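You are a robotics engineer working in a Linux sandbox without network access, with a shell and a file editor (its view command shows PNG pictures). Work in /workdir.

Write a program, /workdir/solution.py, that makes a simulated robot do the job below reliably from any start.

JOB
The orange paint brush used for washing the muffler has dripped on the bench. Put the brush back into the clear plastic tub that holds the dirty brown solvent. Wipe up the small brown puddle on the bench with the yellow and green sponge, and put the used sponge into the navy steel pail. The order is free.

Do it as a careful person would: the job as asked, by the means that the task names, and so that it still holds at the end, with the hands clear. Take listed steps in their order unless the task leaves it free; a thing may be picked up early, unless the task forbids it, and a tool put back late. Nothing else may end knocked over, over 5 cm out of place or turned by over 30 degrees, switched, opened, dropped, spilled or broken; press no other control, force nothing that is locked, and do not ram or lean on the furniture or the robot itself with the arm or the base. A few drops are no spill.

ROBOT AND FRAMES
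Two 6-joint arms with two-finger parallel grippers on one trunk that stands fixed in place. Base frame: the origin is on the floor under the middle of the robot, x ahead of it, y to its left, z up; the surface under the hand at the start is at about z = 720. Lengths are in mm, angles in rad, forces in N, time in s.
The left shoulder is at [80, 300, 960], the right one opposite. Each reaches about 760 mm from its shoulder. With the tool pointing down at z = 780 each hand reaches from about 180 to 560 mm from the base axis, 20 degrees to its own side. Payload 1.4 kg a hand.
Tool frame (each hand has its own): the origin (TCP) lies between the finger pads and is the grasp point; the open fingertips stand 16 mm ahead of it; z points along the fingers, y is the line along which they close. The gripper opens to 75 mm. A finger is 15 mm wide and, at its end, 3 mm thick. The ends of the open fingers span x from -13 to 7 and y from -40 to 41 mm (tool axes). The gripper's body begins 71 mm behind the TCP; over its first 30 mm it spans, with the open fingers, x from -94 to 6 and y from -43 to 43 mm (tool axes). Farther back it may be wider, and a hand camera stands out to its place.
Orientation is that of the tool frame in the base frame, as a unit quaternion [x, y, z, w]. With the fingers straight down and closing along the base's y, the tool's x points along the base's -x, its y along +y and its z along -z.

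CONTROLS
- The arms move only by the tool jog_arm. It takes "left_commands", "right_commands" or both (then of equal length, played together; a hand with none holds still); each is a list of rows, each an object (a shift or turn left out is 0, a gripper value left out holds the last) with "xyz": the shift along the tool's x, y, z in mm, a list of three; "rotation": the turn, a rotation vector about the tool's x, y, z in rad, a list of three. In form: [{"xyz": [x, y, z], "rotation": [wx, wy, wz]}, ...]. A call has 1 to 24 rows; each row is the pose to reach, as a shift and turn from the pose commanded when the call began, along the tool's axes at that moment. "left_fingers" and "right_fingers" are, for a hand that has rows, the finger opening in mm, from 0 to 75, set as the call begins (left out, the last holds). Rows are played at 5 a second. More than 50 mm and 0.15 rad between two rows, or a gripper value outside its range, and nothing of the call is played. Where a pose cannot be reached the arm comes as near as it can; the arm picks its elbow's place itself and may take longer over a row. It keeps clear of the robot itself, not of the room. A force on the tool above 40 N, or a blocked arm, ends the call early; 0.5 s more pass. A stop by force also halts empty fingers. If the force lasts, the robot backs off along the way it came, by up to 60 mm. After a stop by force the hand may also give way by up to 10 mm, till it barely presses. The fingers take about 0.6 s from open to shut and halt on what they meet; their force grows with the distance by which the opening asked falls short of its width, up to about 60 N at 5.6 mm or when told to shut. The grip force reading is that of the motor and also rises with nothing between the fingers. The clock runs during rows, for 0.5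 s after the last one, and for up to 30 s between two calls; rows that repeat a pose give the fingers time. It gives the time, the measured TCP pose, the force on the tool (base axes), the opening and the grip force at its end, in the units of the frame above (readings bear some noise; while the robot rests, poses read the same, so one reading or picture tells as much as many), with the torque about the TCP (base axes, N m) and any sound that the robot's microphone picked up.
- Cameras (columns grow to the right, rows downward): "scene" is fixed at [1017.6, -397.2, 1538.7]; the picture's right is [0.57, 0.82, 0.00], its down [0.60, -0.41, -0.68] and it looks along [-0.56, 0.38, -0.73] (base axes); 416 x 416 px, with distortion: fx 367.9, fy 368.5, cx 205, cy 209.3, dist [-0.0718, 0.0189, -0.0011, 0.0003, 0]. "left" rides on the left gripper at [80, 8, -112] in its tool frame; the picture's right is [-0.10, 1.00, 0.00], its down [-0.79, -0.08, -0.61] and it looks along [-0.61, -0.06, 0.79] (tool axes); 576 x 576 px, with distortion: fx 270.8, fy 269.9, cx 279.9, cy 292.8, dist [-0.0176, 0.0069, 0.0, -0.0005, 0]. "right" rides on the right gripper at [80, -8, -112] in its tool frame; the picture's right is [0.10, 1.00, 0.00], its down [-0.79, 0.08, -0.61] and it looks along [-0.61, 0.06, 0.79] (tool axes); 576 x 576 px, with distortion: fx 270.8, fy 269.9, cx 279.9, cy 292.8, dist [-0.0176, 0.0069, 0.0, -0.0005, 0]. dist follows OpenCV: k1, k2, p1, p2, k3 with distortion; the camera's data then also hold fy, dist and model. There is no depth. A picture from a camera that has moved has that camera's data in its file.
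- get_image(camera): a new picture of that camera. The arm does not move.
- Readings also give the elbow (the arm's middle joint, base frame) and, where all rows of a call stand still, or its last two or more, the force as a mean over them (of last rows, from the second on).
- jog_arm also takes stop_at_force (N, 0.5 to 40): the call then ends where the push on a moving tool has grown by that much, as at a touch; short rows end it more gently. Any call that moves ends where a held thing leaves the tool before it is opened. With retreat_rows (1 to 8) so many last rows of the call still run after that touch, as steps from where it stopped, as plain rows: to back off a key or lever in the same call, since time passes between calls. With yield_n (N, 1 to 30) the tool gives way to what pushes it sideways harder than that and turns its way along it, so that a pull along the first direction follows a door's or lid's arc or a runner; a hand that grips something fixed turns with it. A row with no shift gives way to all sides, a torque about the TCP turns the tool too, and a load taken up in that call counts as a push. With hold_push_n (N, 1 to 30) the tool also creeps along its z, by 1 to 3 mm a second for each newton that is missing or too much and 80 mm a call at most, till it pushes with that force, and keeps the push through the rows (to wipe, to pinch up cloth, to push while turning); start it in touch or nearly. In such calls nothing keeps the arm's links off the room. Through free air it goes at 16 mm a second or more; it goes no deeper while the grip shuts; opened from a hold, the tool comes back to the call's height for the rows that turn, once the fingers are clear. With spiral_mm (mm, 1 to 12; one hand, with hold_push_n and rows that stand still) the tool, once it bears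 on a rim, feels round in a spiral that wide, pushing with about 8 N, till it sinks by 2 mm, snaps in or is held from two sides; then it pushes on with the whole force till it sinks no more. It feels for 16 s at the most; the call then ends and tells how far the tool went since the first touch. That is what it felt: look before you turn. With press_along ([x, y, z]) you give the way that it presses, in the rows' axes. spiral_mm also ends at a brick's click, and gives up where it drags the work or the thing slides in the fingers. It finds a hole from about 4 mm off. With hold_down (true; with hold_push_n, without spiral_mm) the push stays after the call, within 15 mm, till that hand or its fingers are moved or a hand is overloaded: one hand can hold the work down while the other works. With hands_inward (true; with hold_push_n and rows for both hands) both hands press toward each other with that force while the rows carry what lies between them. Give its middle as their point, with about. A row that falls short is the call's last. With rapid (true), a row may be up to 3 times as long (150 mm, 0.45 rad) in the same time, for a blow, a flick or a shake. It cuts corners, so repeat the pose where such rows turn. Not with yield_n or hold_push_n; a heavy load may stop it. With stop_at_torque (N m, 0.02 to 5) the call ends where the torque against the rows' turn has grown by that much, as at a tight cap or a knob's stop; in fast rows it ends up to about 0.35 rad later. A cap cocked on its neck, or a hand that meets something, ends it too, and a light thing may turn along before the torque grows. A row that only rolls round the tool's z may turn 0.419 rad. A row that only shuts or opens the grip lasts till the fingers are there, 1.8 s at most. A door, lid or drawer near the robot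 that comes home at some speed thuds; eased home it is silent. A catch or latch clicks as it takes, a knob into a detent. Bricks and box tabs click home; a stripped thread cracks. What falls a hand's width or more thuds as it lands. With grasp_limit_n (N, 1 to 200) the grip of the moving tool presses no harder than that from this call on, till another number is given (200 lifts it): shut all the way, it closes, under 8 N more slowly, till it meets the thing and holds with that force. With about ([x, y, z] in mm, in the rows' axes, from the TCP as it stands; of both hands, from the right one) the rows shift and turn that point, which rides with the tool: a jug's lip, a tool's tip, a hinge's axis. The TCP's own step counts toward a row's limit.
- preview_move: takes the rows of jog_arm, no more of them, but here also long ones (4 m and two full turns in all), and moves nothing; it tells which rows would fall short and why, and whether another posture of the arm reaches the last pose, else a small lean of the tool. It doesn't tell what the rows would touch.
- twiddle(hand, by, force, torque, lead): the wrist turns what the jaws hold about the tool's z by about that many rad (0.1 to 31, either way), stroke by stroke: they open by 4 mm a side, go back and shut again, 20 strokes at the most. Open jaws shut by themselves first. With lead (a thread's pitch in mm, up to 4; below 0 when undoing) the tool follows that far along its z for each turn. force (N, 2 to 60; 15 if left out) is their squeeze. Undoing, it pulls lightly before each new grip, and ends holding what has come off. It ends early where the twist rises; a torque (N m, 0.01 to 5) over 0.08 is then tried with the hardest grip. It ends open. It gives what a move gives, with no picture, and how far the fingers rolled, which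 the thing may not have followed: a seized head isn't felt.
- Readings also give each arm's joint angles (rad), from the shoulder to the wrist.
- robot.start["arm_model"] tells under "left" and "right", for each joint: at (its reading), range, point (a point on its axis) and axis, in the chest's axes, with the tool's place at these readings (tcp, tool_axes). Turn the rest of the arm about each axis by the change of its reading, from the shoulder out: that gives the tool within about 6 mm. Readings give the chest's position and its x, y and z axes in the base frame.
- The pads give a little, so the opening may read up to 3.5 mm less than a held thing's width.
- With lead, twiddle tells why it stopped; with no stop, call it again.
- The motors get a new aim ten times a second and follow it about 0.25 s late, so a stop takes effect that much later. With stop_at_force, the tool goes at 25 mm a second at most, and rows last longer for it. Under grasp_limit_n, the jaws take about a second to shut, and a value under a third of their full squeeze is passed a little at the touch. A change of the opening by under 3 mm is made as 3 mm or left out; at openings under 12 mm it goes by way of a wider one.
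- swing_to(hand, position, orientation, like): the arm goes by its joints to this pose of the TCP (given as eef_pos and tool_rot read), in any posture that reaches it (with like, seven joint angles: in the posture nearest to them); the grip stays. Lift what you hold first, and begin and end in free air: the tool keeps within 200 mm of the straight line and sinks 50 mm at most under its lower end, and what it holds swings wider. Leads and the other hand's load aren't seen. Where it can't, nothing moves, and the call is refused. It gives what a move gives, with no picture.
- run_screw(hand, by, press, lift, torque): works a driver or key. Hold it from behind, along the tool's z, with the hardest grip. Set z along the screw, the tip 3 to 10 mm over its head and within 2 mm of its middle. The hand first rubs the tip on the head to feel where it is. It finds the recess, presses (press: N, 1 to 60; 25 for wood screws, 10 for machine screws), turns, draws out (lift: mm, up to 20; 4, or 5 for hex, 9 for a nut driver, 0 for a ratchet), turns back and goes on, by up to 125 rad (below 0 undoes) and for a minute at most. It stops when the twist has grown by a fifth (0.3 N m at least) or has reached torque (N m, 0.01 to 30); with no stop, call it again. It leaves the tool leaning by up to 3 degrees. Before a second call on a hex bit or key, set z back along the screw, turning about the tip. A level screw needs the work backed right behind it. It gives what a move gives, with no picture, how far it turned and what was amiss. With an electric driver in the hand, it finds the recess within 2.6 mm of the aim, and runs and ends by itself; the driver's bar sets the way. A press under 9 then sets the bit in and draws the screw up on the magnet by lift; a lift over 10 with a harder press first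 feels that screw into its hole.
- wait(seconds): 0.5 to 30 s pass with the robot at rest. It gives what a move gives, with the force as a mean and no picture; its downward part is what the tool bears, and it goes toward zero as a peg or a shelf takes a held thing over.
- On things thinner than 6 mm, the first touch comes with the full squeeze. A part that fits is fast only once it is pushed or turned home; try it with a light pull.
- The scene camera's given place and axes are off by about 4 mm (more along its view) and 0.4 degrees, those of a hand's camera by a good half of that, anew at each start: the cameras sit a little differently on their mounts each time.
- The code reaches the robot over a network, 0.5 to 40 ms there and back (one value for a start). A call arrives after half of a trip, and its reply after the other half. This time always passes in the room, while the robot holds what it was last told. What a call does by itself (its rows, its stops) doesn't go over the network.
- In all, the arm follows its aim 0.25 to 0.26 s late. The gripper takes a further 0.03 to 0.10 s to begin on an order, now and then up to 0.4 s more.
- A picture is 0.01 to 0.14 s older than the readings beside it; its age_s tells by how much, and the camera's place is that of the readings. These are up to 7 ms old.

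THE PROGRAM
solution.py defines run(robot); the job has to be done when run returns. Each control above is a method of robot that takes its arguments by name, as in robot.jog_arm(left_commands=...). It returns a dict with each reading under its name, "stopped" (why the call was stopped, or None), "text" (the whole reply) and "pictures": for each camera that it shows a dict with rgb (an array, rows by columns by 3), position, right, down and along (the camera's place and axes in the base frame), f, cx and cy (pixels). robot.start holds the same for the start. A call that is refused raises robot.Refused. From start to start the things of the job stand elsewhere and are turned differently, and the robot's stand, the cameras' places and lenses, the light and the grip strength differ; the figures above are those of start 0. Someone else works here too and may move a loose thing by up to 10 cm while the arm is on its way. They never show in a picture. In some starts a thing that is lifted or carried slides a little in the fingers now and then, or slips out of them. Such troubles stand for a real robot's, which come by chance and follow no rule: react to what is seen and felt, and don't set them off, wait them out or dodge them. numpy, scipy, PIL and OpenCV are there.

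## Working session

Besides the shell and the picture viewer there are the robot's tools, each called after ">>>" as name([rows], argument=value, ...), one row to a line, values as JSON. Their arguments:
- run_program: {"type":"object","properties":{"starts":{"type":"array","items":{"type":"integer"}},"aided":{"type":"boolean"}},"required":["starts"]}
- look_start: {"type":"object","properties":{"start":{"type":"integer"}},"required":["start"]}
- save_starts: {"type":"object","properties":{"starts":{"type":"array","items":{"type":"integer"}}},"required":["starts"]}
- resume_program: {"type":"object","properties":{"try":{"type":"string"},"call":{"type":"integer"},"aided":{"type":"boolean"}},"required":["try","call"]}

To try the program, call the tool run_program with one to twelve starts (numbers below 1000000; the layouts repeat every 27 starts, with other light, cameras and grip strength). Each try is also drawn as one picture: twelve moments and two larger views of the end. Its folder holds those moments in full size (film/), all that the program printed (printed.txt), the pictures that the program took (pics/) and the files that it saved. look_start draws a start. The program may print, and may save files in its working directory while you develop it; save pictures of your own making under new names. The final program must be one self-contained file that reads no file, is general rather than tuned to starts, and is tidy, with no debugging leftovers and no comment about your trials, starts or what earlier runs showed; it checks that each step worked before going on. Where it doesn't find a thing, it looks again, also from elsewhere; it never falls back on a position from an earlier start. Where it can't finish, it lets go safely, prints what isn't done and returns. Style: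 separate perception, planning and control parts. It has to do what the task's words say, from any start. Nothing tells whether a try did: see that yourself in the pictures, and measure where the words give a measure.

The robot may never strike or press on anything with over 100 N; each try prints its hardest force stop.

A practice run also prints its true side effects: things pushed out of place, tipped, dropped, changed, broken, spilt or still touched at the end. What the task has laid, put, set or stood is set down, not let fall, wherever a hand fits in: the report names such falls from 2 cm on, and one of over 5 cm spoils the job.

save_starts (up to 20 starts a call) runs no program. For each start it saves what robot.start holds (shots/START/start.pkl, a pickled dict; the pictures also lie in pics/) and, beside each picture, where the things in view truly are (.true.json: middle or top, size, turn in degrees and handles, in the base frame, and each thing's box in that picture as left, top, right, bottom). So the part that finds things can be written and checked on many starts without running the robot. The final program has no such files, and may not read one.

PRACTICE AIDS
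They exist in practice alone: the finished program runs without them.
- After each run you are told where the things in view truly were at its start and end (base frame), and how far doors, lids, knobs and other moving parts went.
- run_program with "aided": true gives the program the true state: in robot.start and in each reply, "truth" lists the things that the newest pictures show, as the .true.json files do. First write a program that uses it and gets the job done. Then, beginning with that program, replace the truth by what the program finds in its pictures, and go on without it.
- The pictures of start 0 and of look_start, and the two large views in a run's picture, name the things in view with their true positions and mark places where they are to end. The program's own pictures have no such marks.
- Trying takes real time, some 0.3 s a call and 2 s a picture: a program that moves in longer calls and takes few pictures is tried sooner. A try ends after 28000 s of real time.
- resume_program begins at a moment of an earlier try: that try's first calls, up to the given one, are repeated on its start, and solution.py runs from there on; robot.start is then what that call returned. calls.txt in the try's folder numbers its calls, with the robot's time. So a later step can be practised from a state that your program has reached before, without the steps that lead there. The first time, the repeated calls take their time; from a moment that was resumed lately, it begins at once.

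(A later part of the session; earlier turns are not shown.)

```bash
cd /workdir && ls src dev && wc -l src/* && cat src/a_geometry.py src/b_camera.py
```

```text
dev:
ba.py
bafit.py
cam.py
camerr.py
col.py
common.py
data.py
e1.py
e2.py
e3.py
e4.py
e5.py
e6.py
e7.py
exp.py
lib.py
meas.py
mosaic.py
pail1.py
reach1.py
shape.py
tcal.py
tdet.py
tplan.py
tpud.py
vis.py

src:
a_geometry.py
b_camera.py
c_things.py
d_shapes.py
e_tasks.py
f_control.py
  164 src/a_geometry.py
  245 src/b_camera.py
  355 src/c_things.py
  198 src/d_shapes.py
  326 src/e_tasks.py
  119 src/f_control.py
 1407 total
"""Put the brush into the solvent tub, wipe up the puddle, put the sponge into the pail.

Lengths are in mm and angles in rad. Poses are 4 x 4 matrices in the base frame.
The parts are: geometry, perception, planning, control and the job itself.
"""
import contextlib
import copy
import functools
import itertools
import math

import cv2
import numpy as np
from scipy.spatial import ConvexHull
from scipy.spatial.transform import Rotation

# ======================================================================================
# Geometry: poses, the arm's kinematics and the sizes of the things
# ======================================================================================

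BENCH = 720.0
HANDS = ("left", "right")
SIDE = {"left": 1.0, "right": -1.0}
UP = np.array([0.0, 0.0, 1.0])

UPPER_ARM, FOREARM, WRIST_LINK, ELBOW_KINK = 264.0, 252.2, 73.9, 0.24
WRIST_TO_TCP = np.array([44.0, 0.0, 166.5])
JOINT_LOW = np.array([-1.4, -1.0, 0.30, -1.536, -1.536, -2.059])
JOINT_HIGH = np.array([1.4, 2.059, 2.90, 1.536, 1.536, 2.059])
FINGERTIP = 16.0
FULL_OPENING = 75.0

SPONGE_SIZE = np.array([90.0, 60.0, 32.0])
BRUSH_SIZE = np.array([187.0, 28.0, 12.0])
TUB_SIZE = np.array([169.0, 106.0, 58.0])
SOLVENT_LEVEL = 14.0
PAIL_RADIUS, PAIL_HEIGHT, PAIL_FLOOR = 95.0, 150.0, 4.0
RIM_BEAD = 3.2


def turn(axis, angle):
    """The rotation matrix about the axis "x", "y" or "z"."""
    c, s = math.cos(angle), math.sin(angle)
    if axis == "x":
        return np.array([[1, 0, 0], [0, c, -s], [0, s, c]])
    if axis == "y":
        return np.array([[c, 0, s], [0, 1, 0], [-s, 0, c]])
    return np.array([[c, -s, 0], [s, c, 0], [0, 0, 1]])


def pose(position=(0, 0, 0), axes=None):
    result = np.eye(4)
    result[:3, 3] = position
    if axes is not None:
        result[:3, :3] = axes
    return result


def flat_pose(x, y, yaw, z=BENCH):
    return pose((x, y, z), turn("z", yaw))


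def yaw_of(frame):
    return math.atan2(frame[1, 0], frame[0, 0])


def inverse(frame):
    return pose(-frame[:3, :3].T @ frame[:3, 3], frame[:3, :3].T)


def apply(frame, points):
    return np.asarray(points, float) @ frame[:3, :3].T + frame[:3, 3]


def shifted(frame, shift):
    return pose(frame[:3, 3] + shift, frame[:3, :3])


def twist(vector):
    """The pose for a shift and a rotation vector."""
    return pose(vector[:3], Rotation.from_rotvec(vector[3:]).as_matrix())


def difference(a, b):
    """The shift and rotation vector that lead from pose a to pose b, in the axes of a."""
    step = inverse(a) @ b
    return np.r_[step[:3, 3], cv2.Rodrigues(step[:3, :3])[0].ravel()]


def between(a, b, share):
    return a @ twist(difference(a, b) * share)


def wrap(angle, period=2 * math.pi):
    return (angle + period / 2) % period - period / 2


def downward(yaw=0.0, lean=0.0, side_lean=0.0):
    """Tool axes with the fingers down, the hand camera facing along yaw, leaning forward."""
    return turn("z", yaw) @ turn("x", side_lean) @ turn("y", math.pi - lean)


def arm_base(hand):
    return np.array([60.0, 300.0 * SIDE[hand], 960.0])


def bearing(hand, point):
    base = arm_base(hand)
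    return math.atan2(point[1] - base[1], point[0] - base[0])


def arm_chain(hand, joints):
    """The shoulder, elbow, forearm end, wrist centre, wrist motor and the tool's pose."""
    yaw, lift, elbow, pitch, swing, roll = joints
    plane = turn("z", yaw)
    angles = np.array([lift, lift + elbow - ELBOW_KINK, lift + elbow + pitch])
    links = np.c_[np.sin(angles), np.zeros(3), np.cos(angles)] * [[UPPER_ARM], [FOREARM], [WRIST_LINK]]
    places = arm_base(hand) + np.cumsum(np.vstack([[20.0, 0, 0], links]), axis=0) @ plane.T
    wrist = plane @ turn("y", angles[2])
    axes = wrist @ turn("x", -swing) @ turn("z", roll)
    return np.vstack([places, places[3] - 68.0 * wrist[:, 0]]), pose(places[3] + axes @ WRIST_TO_TCP, axes)


def tool_pose(hand, joints):
    return arm_chain(hand, joints)[1]


def solve_joints(hand, tool):
    """The joint angles for a tool pose, and how far the pose lies beyond the straight arm."""
    wrist = tool[:3, 3] - tool[:3, :3] @ WRIST_TO_TCP - arm_base(hand)
    yaw = math.atan2(wrist[1], wrist[0])
    axes = turn("z", -yaw) @ tool[:3, :3]
    swing = math.asin(min(1.0, max(-1.0, axes[1, 2])))
    slope = math.atan2(axes[0, 2], axes[2, 2]) % (2 * math.pi)
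    out = math.hypot(wrist[0], wrist[1]) - 20.0 - WRIST_LINK * math.sin(slope)
    up = wrist[2] - WRIST_LINK * math.cos(slope)
    cosine = (out * out + up * up - UPPER_ARM ** 2 - FOREARM ** 2) / (2 * UPPER_ARM * FOREARM)
    bend = math.acos(min(1.0, max(-1.0, cosine)))
    lift = math.atan2(out, up) - math.atan2(FOREARM * math.sin(bend), UPPER_ARM + FOREARM * math.cos(bend))
    rest = (turn("y", slope) @ turn("x", -swing)).T @ axes
    joints = np.array([yaw, lift, bend + ELBOW_KINK, slope - lift - bend - ELBOW_KINK, swing, yaw_of(rest)])
    return joints, math.hypot(out, up) - UPPER_ARM - FOREARM


def reach(hand, tool, margin=0.07, spare=7.0):
    """The joint angles for a tool pose, or None unless it lies well within the arm's range."""
    joints, beyond = solve_joints(hand, tool)
    if beyond > -spare or np.any(joints < JOINT_LOW + margin) or np.any(joints > JOINT_HIGH - margin):
        return None
    return joints



def box_corners(low, high):
    return np.array(list(itertools.product(*zip(low, high))), float)


def finger_corners(side, opening):
    """The corners of one wedge-shaped finger in the tool's axes: four at its tip, four at its root."""
    tip = [(x, side * (opening / 2 + y), FINGERTIP) for x in (-13.0, 7.0) for y in (0.0, 3.0)]
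    root = [(x, side * (opening / 2 + y), -62.0) for x in (-90.0, 7.0) for y in (0.0, 28.0)]
    return np.array(tip + root)


# ======================================================================================
# Perception: pictures and calibration
# ======================================================================================

WORK_AREA = (220.0, 900.0, -500.0, 440.0)


class Sheet:
    """A level grid of points over the bench on which pictures are laid out."""

    def __init__(self, area=WORK_AREA, cell=1.0):
        self.corner, self.cell = np.array([area[0], area[2]]), cell
        self.x, self.y = np.meshgrid(np.arange(area[0], area[1], cell), np.arange(area[2], area[3], cell))

    @classmethod
    def around(cls, point, half, cell=1.0):
        return cls((point[0] - half, point[0] + half, point[1] - half, point[1] + half), cell)

    def points(self, height):
        return np.stack([self.x, self.y, np.full_like(self.x, height)], axis=-1)

    def to_bench(self, cells):
        return self.corner + np.asarray(cells, float) * self.cell

    def to_cells(self, points):
        return (np.asarray(points, float)[..., :2] - self.corner) / self.cell


class View:
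    """One picture with its lens and its camera's pose, which the calibration refines."""

    def __init__(self, camera, picture):
        self.camera = camera
        self.rgb = np.ascontiguousarray(picture["rgb"], dtype=np.uint8)
        u, _, v = np.linalg.svd(np.array([picture["right"], picture["down"], picture["along"]], float).T)
        self.given = pose(picture["position"], u @ v)
        self.pose = self.given
        self.focal = float(picture["f"])
        self.lens = np.array([[self.focal, 0, picture["cx"]],
                              [0, picture.get("fy", self.focal), picture["cy"]], [0, 0, 1]], float)
        self.distortion = np.array(picture.get("dist", np.zeros(5)), float)
        self.open = np.ones(self.rgb.shape[:2], np.uint8)
        self.joints, self.colours, self.masks = None, None, {}

    @property
    def position(self):
        return self.pose[:3, 3]

    def project(self, points):
        local = (np.asarray(points, float) - self.position) @ self.pose[:3, :3]
        depth = np.maximum(local[..., 2], 1e-3)
        x, y = np.clip(local[..., 0] / depth, -1.6, 1.6), np.clip(local[..., 1] / depth, -1.6, 1.6)
        k1, k2, p1, p2, k3 = self.distortion
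        r = x * x + y * y
        radial = 1 + r * (k1 + r * (k2 + r * k3))
        column = self.lens[0, 0] * (x * radial + 2 * p1 * x * y + p2 * (r + 2 * x * x)) + self.lens[0, 2]
        row = self.lens[1, 1] * (y * radial + p1 * (r + 2 * y * y) + 2 * p2 * x * y) + self.lens[1, 2]
        return np.where(local[..., 2:] > 1.0, np.stack([column, row], axis=-1), -1000.0)

    def rays(self, pixels):
        """The directions of pixels in the camera's axes."""
        flat = cv2.undistortPoints(np.array(pixels, float).reshape(-1, 1, 2), self.lens, self.distortion)
        return np.c_[flat.reshape(-1, 2), np.ones(len(flat))]

    def land(self, rays, height):
        """Where rays meet the level plane at that height."""
        directions = rays @ self.pose[:3, :3].T
        return self.position + directions * ((height - self.position[2]) / np.minimum(directions[:, 2:], -1e-3))

    def sample(self, image, points):
        """The image's values at a two-dimensional array of points in space; 0 outside."""
        pixels = self.project(points).astype(np.float32)
        return cv2.remap(image, pixels[..., 0], pixels[..., 1], cv2.INTER_LINEAR)

    def sees(self, points):
        """Whether points fall in the picture and clear of the camera's own hand."""
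        points = np.asarray(points, float)
        grid = points if points.ndim == 3 else points.reshape(1, -1, 3)
        return (self.sample(self.open * 255, grid) == 255).reshape(points.shape[:-1])

    def footprint(self, points):
        """The length that one pixel covers on a level surface at these points."""
        offset = np.asarray(points, float) - self.position
        return np.sum(offset ** 2, axis=-1) / (self.focal * np.maximum(-offset[..., 2], 1.0))

    def hide(self, points, grow=3):
        """Marks the outline of a convex body as hidden."""
        local = (points - self.position) @ self.pose[:3, :3]
        pixels = self.project(points[local[:, 2] > 5.0])
        if len(pixels) >= 3:
            hull = cv2.convexHull(pixels.astype(np.int32))
            cv2.fillConvexPoly(self.open, hull, 0)
            cv2.polylines(self.open, [hull], True, 0, 2 * grow)


def blur(image, sigma):
    return cv2.GaussianBlur(np.asarray(image, np.float32), (0, 0), sigma)


def masked_blur(image, mask, sigma):
    return blur(image * mask, sigma) / (blur(mask, sigma) + 1e-6)


class Calibration:
    """Fits the arms' joint offsets and the cameras' mounts so that all pictures agree on the bench's marks."""

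    HAND_SPREAD = np.r_[np.radians([1.5, 0.8, 1.2, 1.5, 1.5, 1.5]), 2.5, 2.5, 3.0, np.radians([0.3] * 3)]
    SCENE_SPREAD = np.r_[4.0, 4.0, 8.0, np.radians([0.4] * 3)]
    HAND_PLAY = np.r_[1.2, 1.2, 1.2, np.radians([0.25] * 3)]
    SCENE_PLAY = np.r_[0.05, 0.05, 0.05, np.radians([0.005] * 3)]
    SLOTS = {"left": slice(0, 12), "right": slice(12, 24), "scene": slice(24, 30)}
    PARTNERS = 7

    def __init__(self, mounts):
        self.mounts = mounts
        self.spread = np.r_[self.HAND_SPREAD, self.HAND_SPREAD, self.SCENE_SPREAD]
        self.errors = np.zeros(len(self.spread))
        self.views, self.marks, self.pairs = [], [], []
        self.sheet = Sheet(cell=1.25)
        self.sift = cv2.SIFT_create(1200, contrastThreshold=0.02)

    def joint_offsets(self, hand):
        return self.errors[self.SLOTS[hand]][:6]

    def true_pose(self, hand, read):
        return tool_pose(hand, solve_joints(hand, read)[0] + self.joint_offsets(hand))

    def read_pose(self, hand, true):
        return tool_pose(hand, solve_joints(hand, true)[0] - self.joint_offsets(hand))

    def camera_mount(self, hand):
        return self.mounts[hand] @ twist(self.errors[self.SLOTS[hand]][6:])

    def predict(self, view, errors=None):
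        own = (self.errors if errors is None else errors)[self.SLOTS[view.camera]]
        if view.camera == "scene":
            return view.given @ twist(own)
        return tool_pose(view.camera, view.joints + own[:6]) @ self.mounts[view.camera] @ twist(own[6:])

    def links(self, camera):
        """How many pairs of pictures tie that camera to the others."""
        return sum(camera in (self.views[a].camera, self.views[b].camera) for a, b, _, _ in self.pairs)

    def add(self, view):
        marks = self._find_marks(view)
        if marks is None:
            return
        found = [(other, self._match(view, marks, other)) for other in range(len(self.views))
                 if "scene" != view.camera or "scene" != self.views[other].camera]
        found = sorted((item for item in found if item[1] is not None),
                       key=lambda item: (self.views[item[0]].camera != "scene", -len(item[1][0])))
        for other, (mine, theirs) in found[:self.PARTNERS]:
            self.pairs.append((len(self.views), other, marks[0][mine], self.marks[other][0][theirs]))
        self.views.append(view)
        self.marks.append(marks)

    def _find_marks(self, view):
        points = self.sheet.points(BENCH)
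        usable = view.sees(points) & (view.footprint(points) < 5.0)
        usable = cv2.erode(usable.astype(np.uint8), np.ones((7, 7), np.uint8))
        grey = cv2.cvtColor(view.rgb, cv2.COLOR_RGB2GRAY).astype(np.float32)
        shade = blur(np.log(view.sample(blur(grey, 0.6), points) + 8.0), 0.8)
        detail = np.clip(128 + 500 * (shade - masked_blur(shade, usable, 12)) * usable, 0, 255).astype(np.uint8)
        spots = {}
        for spot in self.sift.detect(detail, usable):
            spot.angle = 0.0
            spots[spot.pt] = spot
        if len(spots) < 12:
            return None
        spots, looks = self.sift.compute(detail, list(spots.values()))
        places = self.sheet.to_bench([spot.pt for spot in spots])
        return view.rays(view.project(np.c_[places, np.full(len(places), BENCH)])), looks

    def _match(self, view, marks, other):
        here = view.land(marks[0], BENCH)[:, :2]
        there = self.views[other].land(self.marks[other][0], BENCH)[:, :2]
        a, b = marks[1], self.marks[other][1]
        unlike = np.sum(a * a, axis=1)[:, None] + np.sum(b * b, axis=1) - 2 * a @ b.T
        apart = np.sum(here ** 2, axis=1)[:, None] + np.sum(there ** 2, axis=1) - 2 * here @ there.T
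        unlike[apart > 70.0 ** 2] = 1e8
        best, second = np.partition(unlike, 1, axis=1)[:, :2].T
        mine = np.flatnonzero((best < 0.64 * second) & (best < 330.0 ** 2))
        if len(mine) < 12:
            return None
        theirs = np.argmin(unlike[mine], axis=1)
        _, agree = cv2.findHomography(here[mine], there[theirs], cv2.RANSAC, 2.0)
        if agree is None or agree.sum() < 12:
            return None
        keep = np.flatnonzero(agree)
        keep = keep[::len(keep) // 60 + 1]
        return mine[keep], theirs[keep]

    @staticmethod
    def _landing(view, rays):
        """Where rays meet the bench, how that changes with the camera's pose, and its blur."""
        points = view.land(rays, BENCH)
        arms = points - view.position
        axes = view.pose[:3, :3].T
        motion = np.concatenate([np.broadcast_to(axes, (len(arms), 3, 3)), np.cross(axes, arms[:, None])], axis=1)
        slide = motion[..., :2] - motion[..., 2:] * (arms[:, :2] / arms[:, 2:])[:, None]
        return points[:, :2], slide.transpose(0, 2, 1), view.footprint(points)

    def solve(self, rounds=7):
        shared = len(self.errors)
        size = shared + 6 * len(self.views)
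        block = [np.arange(6) + shared + 6 * index for index in range(len(self.views))]
        for left_over in reversed(range(rounds)):
            normal, gradient = np.zeros((size, size)), np.zeros(size)

            def account(columns, slopes, misfit):
                normal[np.ix_(columns, columns)] += slopes.T @ slopes
                gradient[columns] += slopes.T @ misfit

            account(np.arange(shared), np.diag(1 / self.spread), self.errors / self.spread)
            for view, columns in zip(self.views, block):
                play = self.SCENE_PLAY if view.camera == "scene" else self.HAND_PLAY
                own = np.arange(shared)[self.SLOTS[view.camera]]
                expected = self.predict(view)
                slopes = np.array([difference(expected, self.predict(view, self.errors + nudge)) / nudge.sum()
                                   for nudge in np.diag(self.spread * 0.05)[own]]).T
                account(np.r_[own, columns], np.c_[-slopes, np.eye(6)] / play[:, None],
                        difference(expected, view.pose) / play)
            tolerance = max(1.0, 2.5 ** (left_over - 2))
            for a, b, rays_a, rays_b in self.pairs:
                place_a, slope_a, blur_a = self._landing(self.views[a], rays_a)
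                place_b, slope_b, blur_b = self._landing(self.views[b], rays_b)
                noise = 0.5 + 0.4 * np.hypot(blur_a, blur_b)
                gap = np.linalg.norm(place_a - place_b, axis=1) / (noise * tolerance)
                weight = 1 / (noise * np.sqrt(1 + gap ** 2))
                slopes = np.concatenate([slope_a, -slope_b], axis=2) * weight[:, None, None]
                account(np.r_[block[a], block[b]], slopes.reshape(-1, 12),
                        ((place_a - place_b) * weight[:, None]).ravel())
            step = -np.linalg.solve(normal, gradient)
            self.errors = self.errors + step[:shared]
            for view, columns in zip(self.views, block):
                view.pose = view.pose @ twist(step[columns])


def hide_own_hand(view, tool, width):
    for side in (1, -1):
        view.hide(apply(tool, finger_corners(side, width)), grow=6)
    view.hide(apply(tool, box_corners((-94, -46, -101), (6, 46, -65))), grow=7)
    view.hide(apply(tool, box_corners((-75, -35, -200), (-10, 35, -90))), grow=9)
```

```bash
cd /workdir && cat src/c_things.py
```

```text
# ======================================================================================
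# Perception: finding the things by their colours and outlines
# ======================================================================================

class Colours:
    """How much redder, bluer and lighter than the bench each pixel is, on a log scale."""

    def __init__(self, view):
        levels = np.log(blur(view.rgb, 0.7) + 6.0)
        middle = Sheet((370.0, 800.0, -350.0, 270.0), 8.0).points(BENCH)
        seen = view.sees(middle)
        bench = view.sample(levels, middle)[seen] if seen.sum() > 200 else levels[view.open > 0]
        plain = np.median(bench - bench[:, 1:2], axis=0)
        near_plain = np.abs(bench - bench[:, 1:2] - plain).sum(axis=1) < 0.15
        levels = levels - np.median(bench[near_plain] if near_plain.any() else bench, axis=0)
        self.red, self.blue = levels[..., 0] - levels[..., 1], levels[..., 2] - levels[..., 1]
        self.light = levels.mean(axis=2)


def filled(mask, gap):
    """The mask with narrow gaps and all holes closed."""
    mask = cv2.morphologyEx(mask.astype(np.uint8), cv2.MORPH_CLOSE, np.ones((gap, gap), np.uint8))
    outlines = cv2.findContours(mask, cv2.RETR_EXTERNAL, cv2.CHAIN_APPROX_SIMPLE)[0]
    return cv2.drawContours(np.zeros_like(mask), [line for line in outlines if cv2.contourArea(line) > 12], -1, 1, -1)


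def hull_outline(corners, eye, count=72):
    """Points along the outline that a convex body shows to an eye."""
    along = corners.mean(axis=0) - eye
    across = np.linalg.svd(along[None])[2][1:]
    flat = (corners - eye) @ across.T / np.maximum((corners - eye) @ along, 1.0)[:, None]
    order = cv2.convexHull((flat * 1e5).astype(np.float32), returnPoints=False).ravel()
    order = np.r_[order, order[0]]
    run = np.r_[0, np.cumsum(np.linalg.norm(np.diff(flat[order], axis=0), axis=1))]
    spots = np.linspace(0, run[-1], count, endpoint=False)
    return np.array([np.interp(spots, run, corners[order, axis]) for axis in range(3)]).T


def rounded_box(length, width, low, high, corner):
    x, y = length / 2, width / 2
    ring = [(sx * a, sy * b) for sx in (1, -1) for sy in (1, -1) for a, b in ((x, y - corner), (x - corner, y))]
    return np.array([(a, b, z) for a, b in ring for z in (low, high)])


class Model:
    """A thing's look. Its frame's origin rests at the height rest; turns are the ways that its patch may lie."""

    name, size, corners, rest, turns = "", None, None, BENCH, (0.0, math.pi / 2)
    least_seen = 0.68

    def outline(self, eye):
        return hull_outline(self.corners, eye)

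    @staticmethod
    def edged(mask, colours):
        """The mask on whose edge the outline is to lie."""
        return mask

    def support(self, view, frame, outline):
        """How well the model's colour fills its outline."""
        inner = np.vstack([outline * share + outline.mean(axis=0) * (1 - share) for share in (0.4, 0.8)])
        seen = view.sees(inner)
        filling = view.sample(painted(view, self)[0], inner[None])[0] > 0
        return min(1.0, 0.25 + (np.sum(filling & seen) + 0.5) / (np.sum(seen) + 1.0))


class Sponge(Model):
    name = "sponge"

    def __init__(self, order=(0, 1, 2)):
        self.size = SPONGE_SIZE[list(order)]
        self.rest = BENCH + self.size[2] / 2
        self.corners = rounded_box(*self.size[:2], -self.size[2] / 2, self.size[2] / 2, 2.0)

    @staticmethod
    def paint(colours):
        green = (colours.red < -0.13) & (colours.blue < -0.08)
        yellow = (colours.red < 0.3) & (colours.blue < -0.3) & (colours.light > -0.2)
        return filled(green | yellow, 3)


class Tub(Model):
    """The clear tub shows by as much of the solvent as is seen through its opening."""

    name, size = "tub", TUB_SIZE
    SURFACE, MOUTH = np.array([74.0, 43.0]), np.array([81.0, 49.5])
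    corners = rounded_box(*2 * SURFACE, SOLVENT_LEVEL - 1.0, SOLVENT_LEVEL, 2.0)

    @staticmethod
    def paint(colours):
        brown = blur(1.5 * colours.red - 2.0 * colours.blue - 0.6 * colours.light, 0.8) > 0.6
        return filled(brown & (colours.blue < -0.08) & (colours.red < 0.42) & (colours.red > -0.05)
                      & (colours.light < -0.1), 5)

    def outline(self, eye):
        parts = []
        levels = (self.SURFACE, SOLVENT_LEVEL), (self.MOUTH, TUB_SIZE[2] - 2.0)
        for (halves, height), (other, other_height) in (levels, levels[::-1]):
            ring = hull_outline(rounded_box(*2 * halves, height, height, 2.0), np.array([0.0, 0.0, 1000.0]))
            crossing = ring + (eye - ring) * (other_height - height) / max(eye[2] - height, 1.0)
            parts.append(ring[np.all(np.abs(crossing[:, :2]) < other, axis=1)])
        return np.vstack(parts)


class Pail(Model):
    """The navy pail is placed by its yellow rim."""

    name, size, turns = "pail", np.array([2 * PAIL_RADIUS, 2 * PAIL_RADIUS, PAIL_HEIGHT]), (0.0,)
    least_seen = 0.33
    RING = np.array([(math.cos(angle), math.sin(angle), 0.0) for angle in np.arange(60) * math.pi / 30])
    corners = np.vstack([RING * PAIL_RADIUS, RING * PAIL_RADIUS + UP * PAIL_HEIGHT])

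    @staticmethod
    def paint(colours):
        red, blue = blur(colours.red, 1.0), blur(colours.blue, 1.0)
        navy = (blue > 0.15) & (np.abs(red) < 0.2) & (colours.light < -0.3) | (colours.light < -1.25) & (blue > 0.03)
        return filled(cv2.morphologyEx(navy.astype(np.uint8), cv2.MORPH_OPEN, np.ones((3, 3), np.uint8)), 11)

    @staticmethod
    def edged(mask, colours):
        rim = (colours.blue < -0.1) & (colours.red > -0.02) & (colours.red < 0.35) & (colours.light > -0.5)
        return rim.astype(np.uint8) & cv2.dilate(mask, np.ones((25, 25), np.uint8))

    def outline(self, eye):
        middle = self.RING * (PAIL_RADIUS + 0.6) + UP * (PAIL_HEIGHT - 1.3)
        across = np.cross(np.cross(UP, self.RING), middle - eye)
        across *= RIM_BEAD / np.linalg.norm(across, axis=1)[:, None]
        return np.vstack([middle + across, middle - across])


class Brush(Model):
    """The brush shows by its orange handle. Its x axis points to the bristles."""

    name, size, rest, turns = "brush", BRUSH_SIZE, BENCH + BRUSH_SIZE[2] / 2, (0.0, math.pi)
    STATIONS = np.linspace(-92.0, 18.0, 28)
    HALF_WIDTHS = np.interp(STATIONS, (-94, -86, -72, -58, -40, -20, -5, 2, 10, 18),
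                            (2.5, 7.5, 11.0, 11.5, 10.0, 7.3, 7.0, 9.0, 13.5, 14.5))
    corners = box_corners((-94, -11, -4), (20, 11, 4))

    @staticmethod
    def paint(colours):
        return filled((colours.red > 0.3) & (colours.blue < -0.12) & (colours.light > 0.0), 3)

    def outline(self, eye):
        normal = np.array([-eye[2], eye[1]])
        halves = np.c_[self.HALF_WIDTHS, np.minimum(self.HALF_WIDTHS, 5.5)]
        edge = halves ** 2 * normal / np.linalg.norm(halves * normal, axis=1)[:, None]
        ends = [(x, share * width, 0.0) for x, width in ((-94.0, 1.5), (20.5, 8.0)) for share in np.linspace(-1, 1, 6)]
        return np.vstack([np.c_[self.STATIONS, edge], np.c_[self.STATIONS, -edge], ends])

    def support(self, view, frame, outline):
        """The pale ferrule and bristles must lie at the handle's broad end."""
        head = apply(frame, [(x, y, 3.0) for x in range(28, 70, 6) for y in (-6, 0, 6)])
        seen = view.sees(head)
        pale = view.sample(view.colours.light, head[None])[0] > 0.15
        return super().support(view, frame, outline) * (0.6 + 0.4 * (np.sum(pale & seen) + 0.7) / (np.sum(seen) + 1.0))


MODELS = {"pail": [Pail()], "tub": [Tub()], "brush": [Brush()],
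          "sponge": [Sponge(), Sponge((0, 2, 1)), Sponge((1, 2, 0))]}
STAINED = 0.07
ON_BENCH = np.array([60.0, 60.0, 0.01, 1e-4, 1e-4, 1.0])
ANYHOW = np.array([60.0, 60.0, 30.0, 0.05, 0.3, 1.0])


class Sighting:
    """Where a thing was seen: agree is the share of its visible outline that fits, seen the share in view."""

    def __init__(self, model, frame, agree=1.0, seen=1.0, error=3.0):
        self.model, self.frame, self.agree, self.seen, self.error = model, frame, agree, seen, error

    @property
    def place(self):
        return self.frame[:3, 3]

    @property
    def size(self):
        return self.model.size

    @property
    def merit(self):
        return self.agree * self.seen ** 0.3

    @property
    def sound(self):
        return self.agree > 0.76 and self.seen > self.model.least_seen and self.error < 9.0

    def apart(self, other):
        """The greatest distance by which the two sightings differ."""
        period = math.pi if self.model.name in ("tub", "sponge") else 2 * math.pi
        turned = abs(wrap(yaw_of(self.frame) - yaw_of(other.frame), period)) if len(self.model.turns) > 1 else 0.0
        return float(np.linalg.norm(self.place - other.place) + turned * self.size[0] / 2)


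def colours_of(view):
    if view.colours is None:
        view.colours = Colours(view)
    return view.colours


def painted(view, model):
    """The model's colour mask in a view, and each pixel's signed distance from the mask's edge."""
    if model.name not in view.masks:
        mask = model.paint(colours_of(view))
        edged = model.edged(mask, view.colours)
        outside, inside = (cv2.distanceTransform(part, cv2.DIST_L2, 5) for part in (1 - edged, edged))
        view.masks[model.name] = mask, blur(np.minimum(np.where(edged, 1.0 - inside, outside), 200.0), 0.6)
    return view.masks[model.name]


def behind_pail(eye, points, pail):
    """Whether the pail's wall stands between the eye and the points."""
    if pail is None:
        return np.zeros(len(points), bool)
    rise = np.clip((BENCH + PAIL_HEIGHT - points[:, 2:]) / np.maximum(eye[2] - points[:, 2:], 1.0), 0, 1)
    start, way = points[:, :2] - pail.place[:2], (eye - points)[:, :2] * rise
    share = np.clip(-np.sum(start * way, axis=1) / (np.sum(way * way, axis=1) + 1e-6), 0, 1)
    nearest = np.linalg.norm(start + way * share[:, None], axis=1)
    within = np.maximum(np.linalg.norm(start, axis=1), np.linalg.norm(start + way, axis=1)) < PAIL_RADIUS - 8.0
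    return (nearest < PAIL_RADIUS + 5.0) & ~within


def fit_outline(model, views, start, spread, pail=None):
    """Moves the model from start, as far as spread allows, till its outline lies on its colour's edge."""
    frame = start
    nudges = np.diag([1.0, 1.0, 1.0, 0.01, 0.01, 0.01])
    for tolerance in (25.0, 20.0, 15.0, 10.0, 7.0, 5.0, 3.5, 2.5, 2.0, 2.0):
        normal, gradient = np.diag(spread ** -2.0), difference(start, frame) * spread ** -2.0
        frames = [frame] + [frame @ twist(nudge) for nudge in nudges]
        fits, shares = [], []
        for view in views:
            local = model.outline(apply(inverse(frame), view.position))
            if len(local) < 20:
                continue
            points = np.array([apply(each, local) for each in frames])
            seen = view.sees(points[0]) & ~behind_pail(view.position, points[0], pail)
            if seen.sum() < 8:
                continue
            pixel = np.linalg.norm(points[0, seen] - view.position, axis=1) / view.focal
            gaps = view.sample(painted(view, model)[1], points[:, seen]) * pixel
            slopes = (gaps[1:] - gaps[0]).T / nudges.diagonal()
            weight = 1 / ((1.5 + 2.5 * pixel) ** 2 * (1 + (gaps[0] / (tolerance + 0.5 * pixel)) ** 2) ** 2)
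            normal = normal + slopes.T @ (slopes * weight[:, None])
            gradient = gradient + slopes.T @ (gaps[0] * weight)
            allowed = 1.5 + 1.2 * pixel + 0.012 * model.size[1]
            fits.append(np.mean(1 / (1 + (gaps[0] / allowed) ** 4)) * model.support(view, frame, points[0]))
            shares.append(seen.mean())
        if not fits:
            return None
        step = -np.linalg.solve(normal, gradient)
        frame = frame @ twist(step / max(1.0, np.linalg.norm(step[:3]) / 25.0, np.linalg.norm(step[3:]) / 0.35))
        if tolerance == 5.0 and max(fits) < 0.25:
            return None
    error = math.sqrt(np.trace(np.linalg.inv(normal)[:3, :3])) + 0.8 * min(
        float(view.footprint(frame[:3, 3])) for view in views)
    return Sighting(model, frame, float(np.average(fits, weights=shares)), max(shares), error)


def guesses(model, view, lift=0.0):
    """First poses for the model: one for each patch of its colour and each way that it may be turned."""
    count, labels, facts, _ = cv2.connectedComponentsWithStats(painted(view, model)[0] * view.open)
    middle = model.corners.mean(axis=0)
    patches = []
    for label in np.argsort(-facts[1:, cv2.CC_STAT_AREA])[:10] + 1:
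        pixels = np.argwhere(labels == label)[:, ::-1]
        points = view.land(view.rays(pixels[::len(pixels) // 300 + 1]), model.rest + middle[2] + lift)[:, :2]
        centre = np.median(points, axis=0)
        if not (WORK_AREA[0] - 50 < centre[0] < WORK_AREA[1] and WORK_AREA[2] - 50 < centre[1] < WORK_AREA[3]):
            continue
        centre = points[np.linalg.norm(points - centre, axis=1) < 250.0].mean(axis=0)
        expected = view.project(model.corners - middle + np.r_[centre, model.rest + middle[2] + lift])
        share = len(pixels) / (cv2.contourArea(cv2.convexHull(expected.astype(np.float32))) + 1.0)
        if 0.2 < share < 3.0:
            _, sides, angle = cv2.minAreaRect(points.astype(np.float32))
            patches.append((centre, math.radians(angle) + (math.pi / 2 if sides[0] < sides[1] else 0.0)))
    return [flat_pose(*centre, yaw + extra, model.rest + lift) @ pose((-middle[0], 0, 0))
            for centre, yaw in patches[:3] for extra in model.turns]


def best_sighting(sightings):
    return max((each for each in sightings if each is not None and each.sound), key=lambda each: each.merit, default=None)


def find_on_bench(name, view, last=None, pail=None):
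    """The thing as it rests on the bench in this view, or None."""
    found = None
    for model in MODELS[name]:
        starts = guesses(model, view)
        if last is not None:
            starts.append(flat_pose(*last.place[:2], yaw_of(last.frame), model.rest))
        best = best_sighting(fit_outline(model, [view], start, ON_BENCH, pail) for start in starts)
        if best is not None and (found is None or best.agree > found.agree + 0.1):
            found = best
        if found is not None and found.agree > 0.85:
            break
    return found


def find_anyhow(name, views, starts=()):
    """The thing in any place and slant, from several views at once, or None."""
    model = MODELS[name][0]
    starts = list(starts) + [start for view in views[:2] for lift in (0.0, 45.0) for start in guesses(model, view, lift)]
    return best_sighting(fit_outline(model, views, start, ANYHOW) for start in starts)


def brown_stain(views, sheet, things):
    """How much browner than the bench each cell of the sheet is in most views, and in how many it shows."""
    points, layers = sheet.points(BENCH), []
    for view in views:
        covered = np.zeros_like(view.open)
        for thing in things:
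            corners = thing.model.corners if thing.model.name == "pail" else box_corners(-thing.size / 2, thing.size / 2)
            corners = apply(thing.frame, corners + (UP * TUB_SIZE[2] / 2 if thing.model.name == "tub" else 0.0))
            cv2.fillConvexPoly(covered, cv2.convexHull(view.project(corners).astype(np.int32)), 255)
        colours = colours_of(view)
        usable = (view.sees(points) & (view.footprint(points) < 4.5) & (view.sample(colours.light, points) < 0.45)
                  & (view.sample(cv2.dilate(covered, np.ones((7, 7), np.uint8)), points) == 0))
        brown = -view.sample(colours.blue, points) * (np.abs(view.sample(colours.red, points) - 0.03) < 0.14)
        layers.append(np.where(usable, masked_blur(brown, usable, 2.0 / sheet.cell), np.nan))
    layers = np.sort(layers, axis=0)
    counts = np.sum(~np.isnan(layers), axis=0)
    middle = [np.take_along_axis(layers, np.maximum(index, 0)[None], axis=0)[0] for index in ((counts - 1) // 2, counts // 2)]
    return np.nan_to_num(np.mean(middle, axis=0)), counts


def find_puddle(views, things, bench):
    """Points all over the largest brown patch on the bench, or None."""
    sheet = Sheet(cell=2.0)
    brown, counts = brown_stain(views, sheet, things)
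    on_bench = bench.margin(sheet.points(BENCH).reshape(-1, 3)).reshape(brown.shape) > -5.0
    mask = cv2.morphologyEx(((brown > STAINED) & (counts >= 2) & on_bench).astype(np.uint8),
                            cv2.MORPH_OPEN, np.ones((4, 4), np.uint8))
    count, labels = cv2.connectedComponents(filled(mask, 5))
    patches = [sheet.to_bench(np.argwhere(labels == label)[:, ::-1]) for label in range(1, count)]
    patches = [patch for patch in patches if len(patch) * sheet.cell ** 2 > 1200.0 and np.ptp(patch, axis=0).max() < 220.0]
    return max(patches, key=len, default=None)


class BenchOutline:
    """The part of the bench top that the pictures prove: the hull of the marks that lie in its plane."""

    def __init__(self, calibration):
        marks = [np.array([[420.0, 0.0], [440.0, 20.0], [440.0, -20.0]])]
        for a, b, rays_a, rays_b in calibration.pairs:
            first, second = calibration.views[a], calibration.views[b]
            here, there = first.land(rays_a, BENCH)[:, :2], second.land(rays_b, BENCH)[:, :2]
            if np.linalg.norm(first.position - second.position) > 60.0:
                marks.append(here[np.linalg.norm(here - there, axis=1) < 2.5])
        self.sides = ConvexHull(np.vstack(marks)).equations

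    def margin(self, points):
        """How far points lie inside the outline."""
        return -np.max(points[:, :2] @ self.sides[:, :2].T + self.sides[:, 2], axis=1)
```

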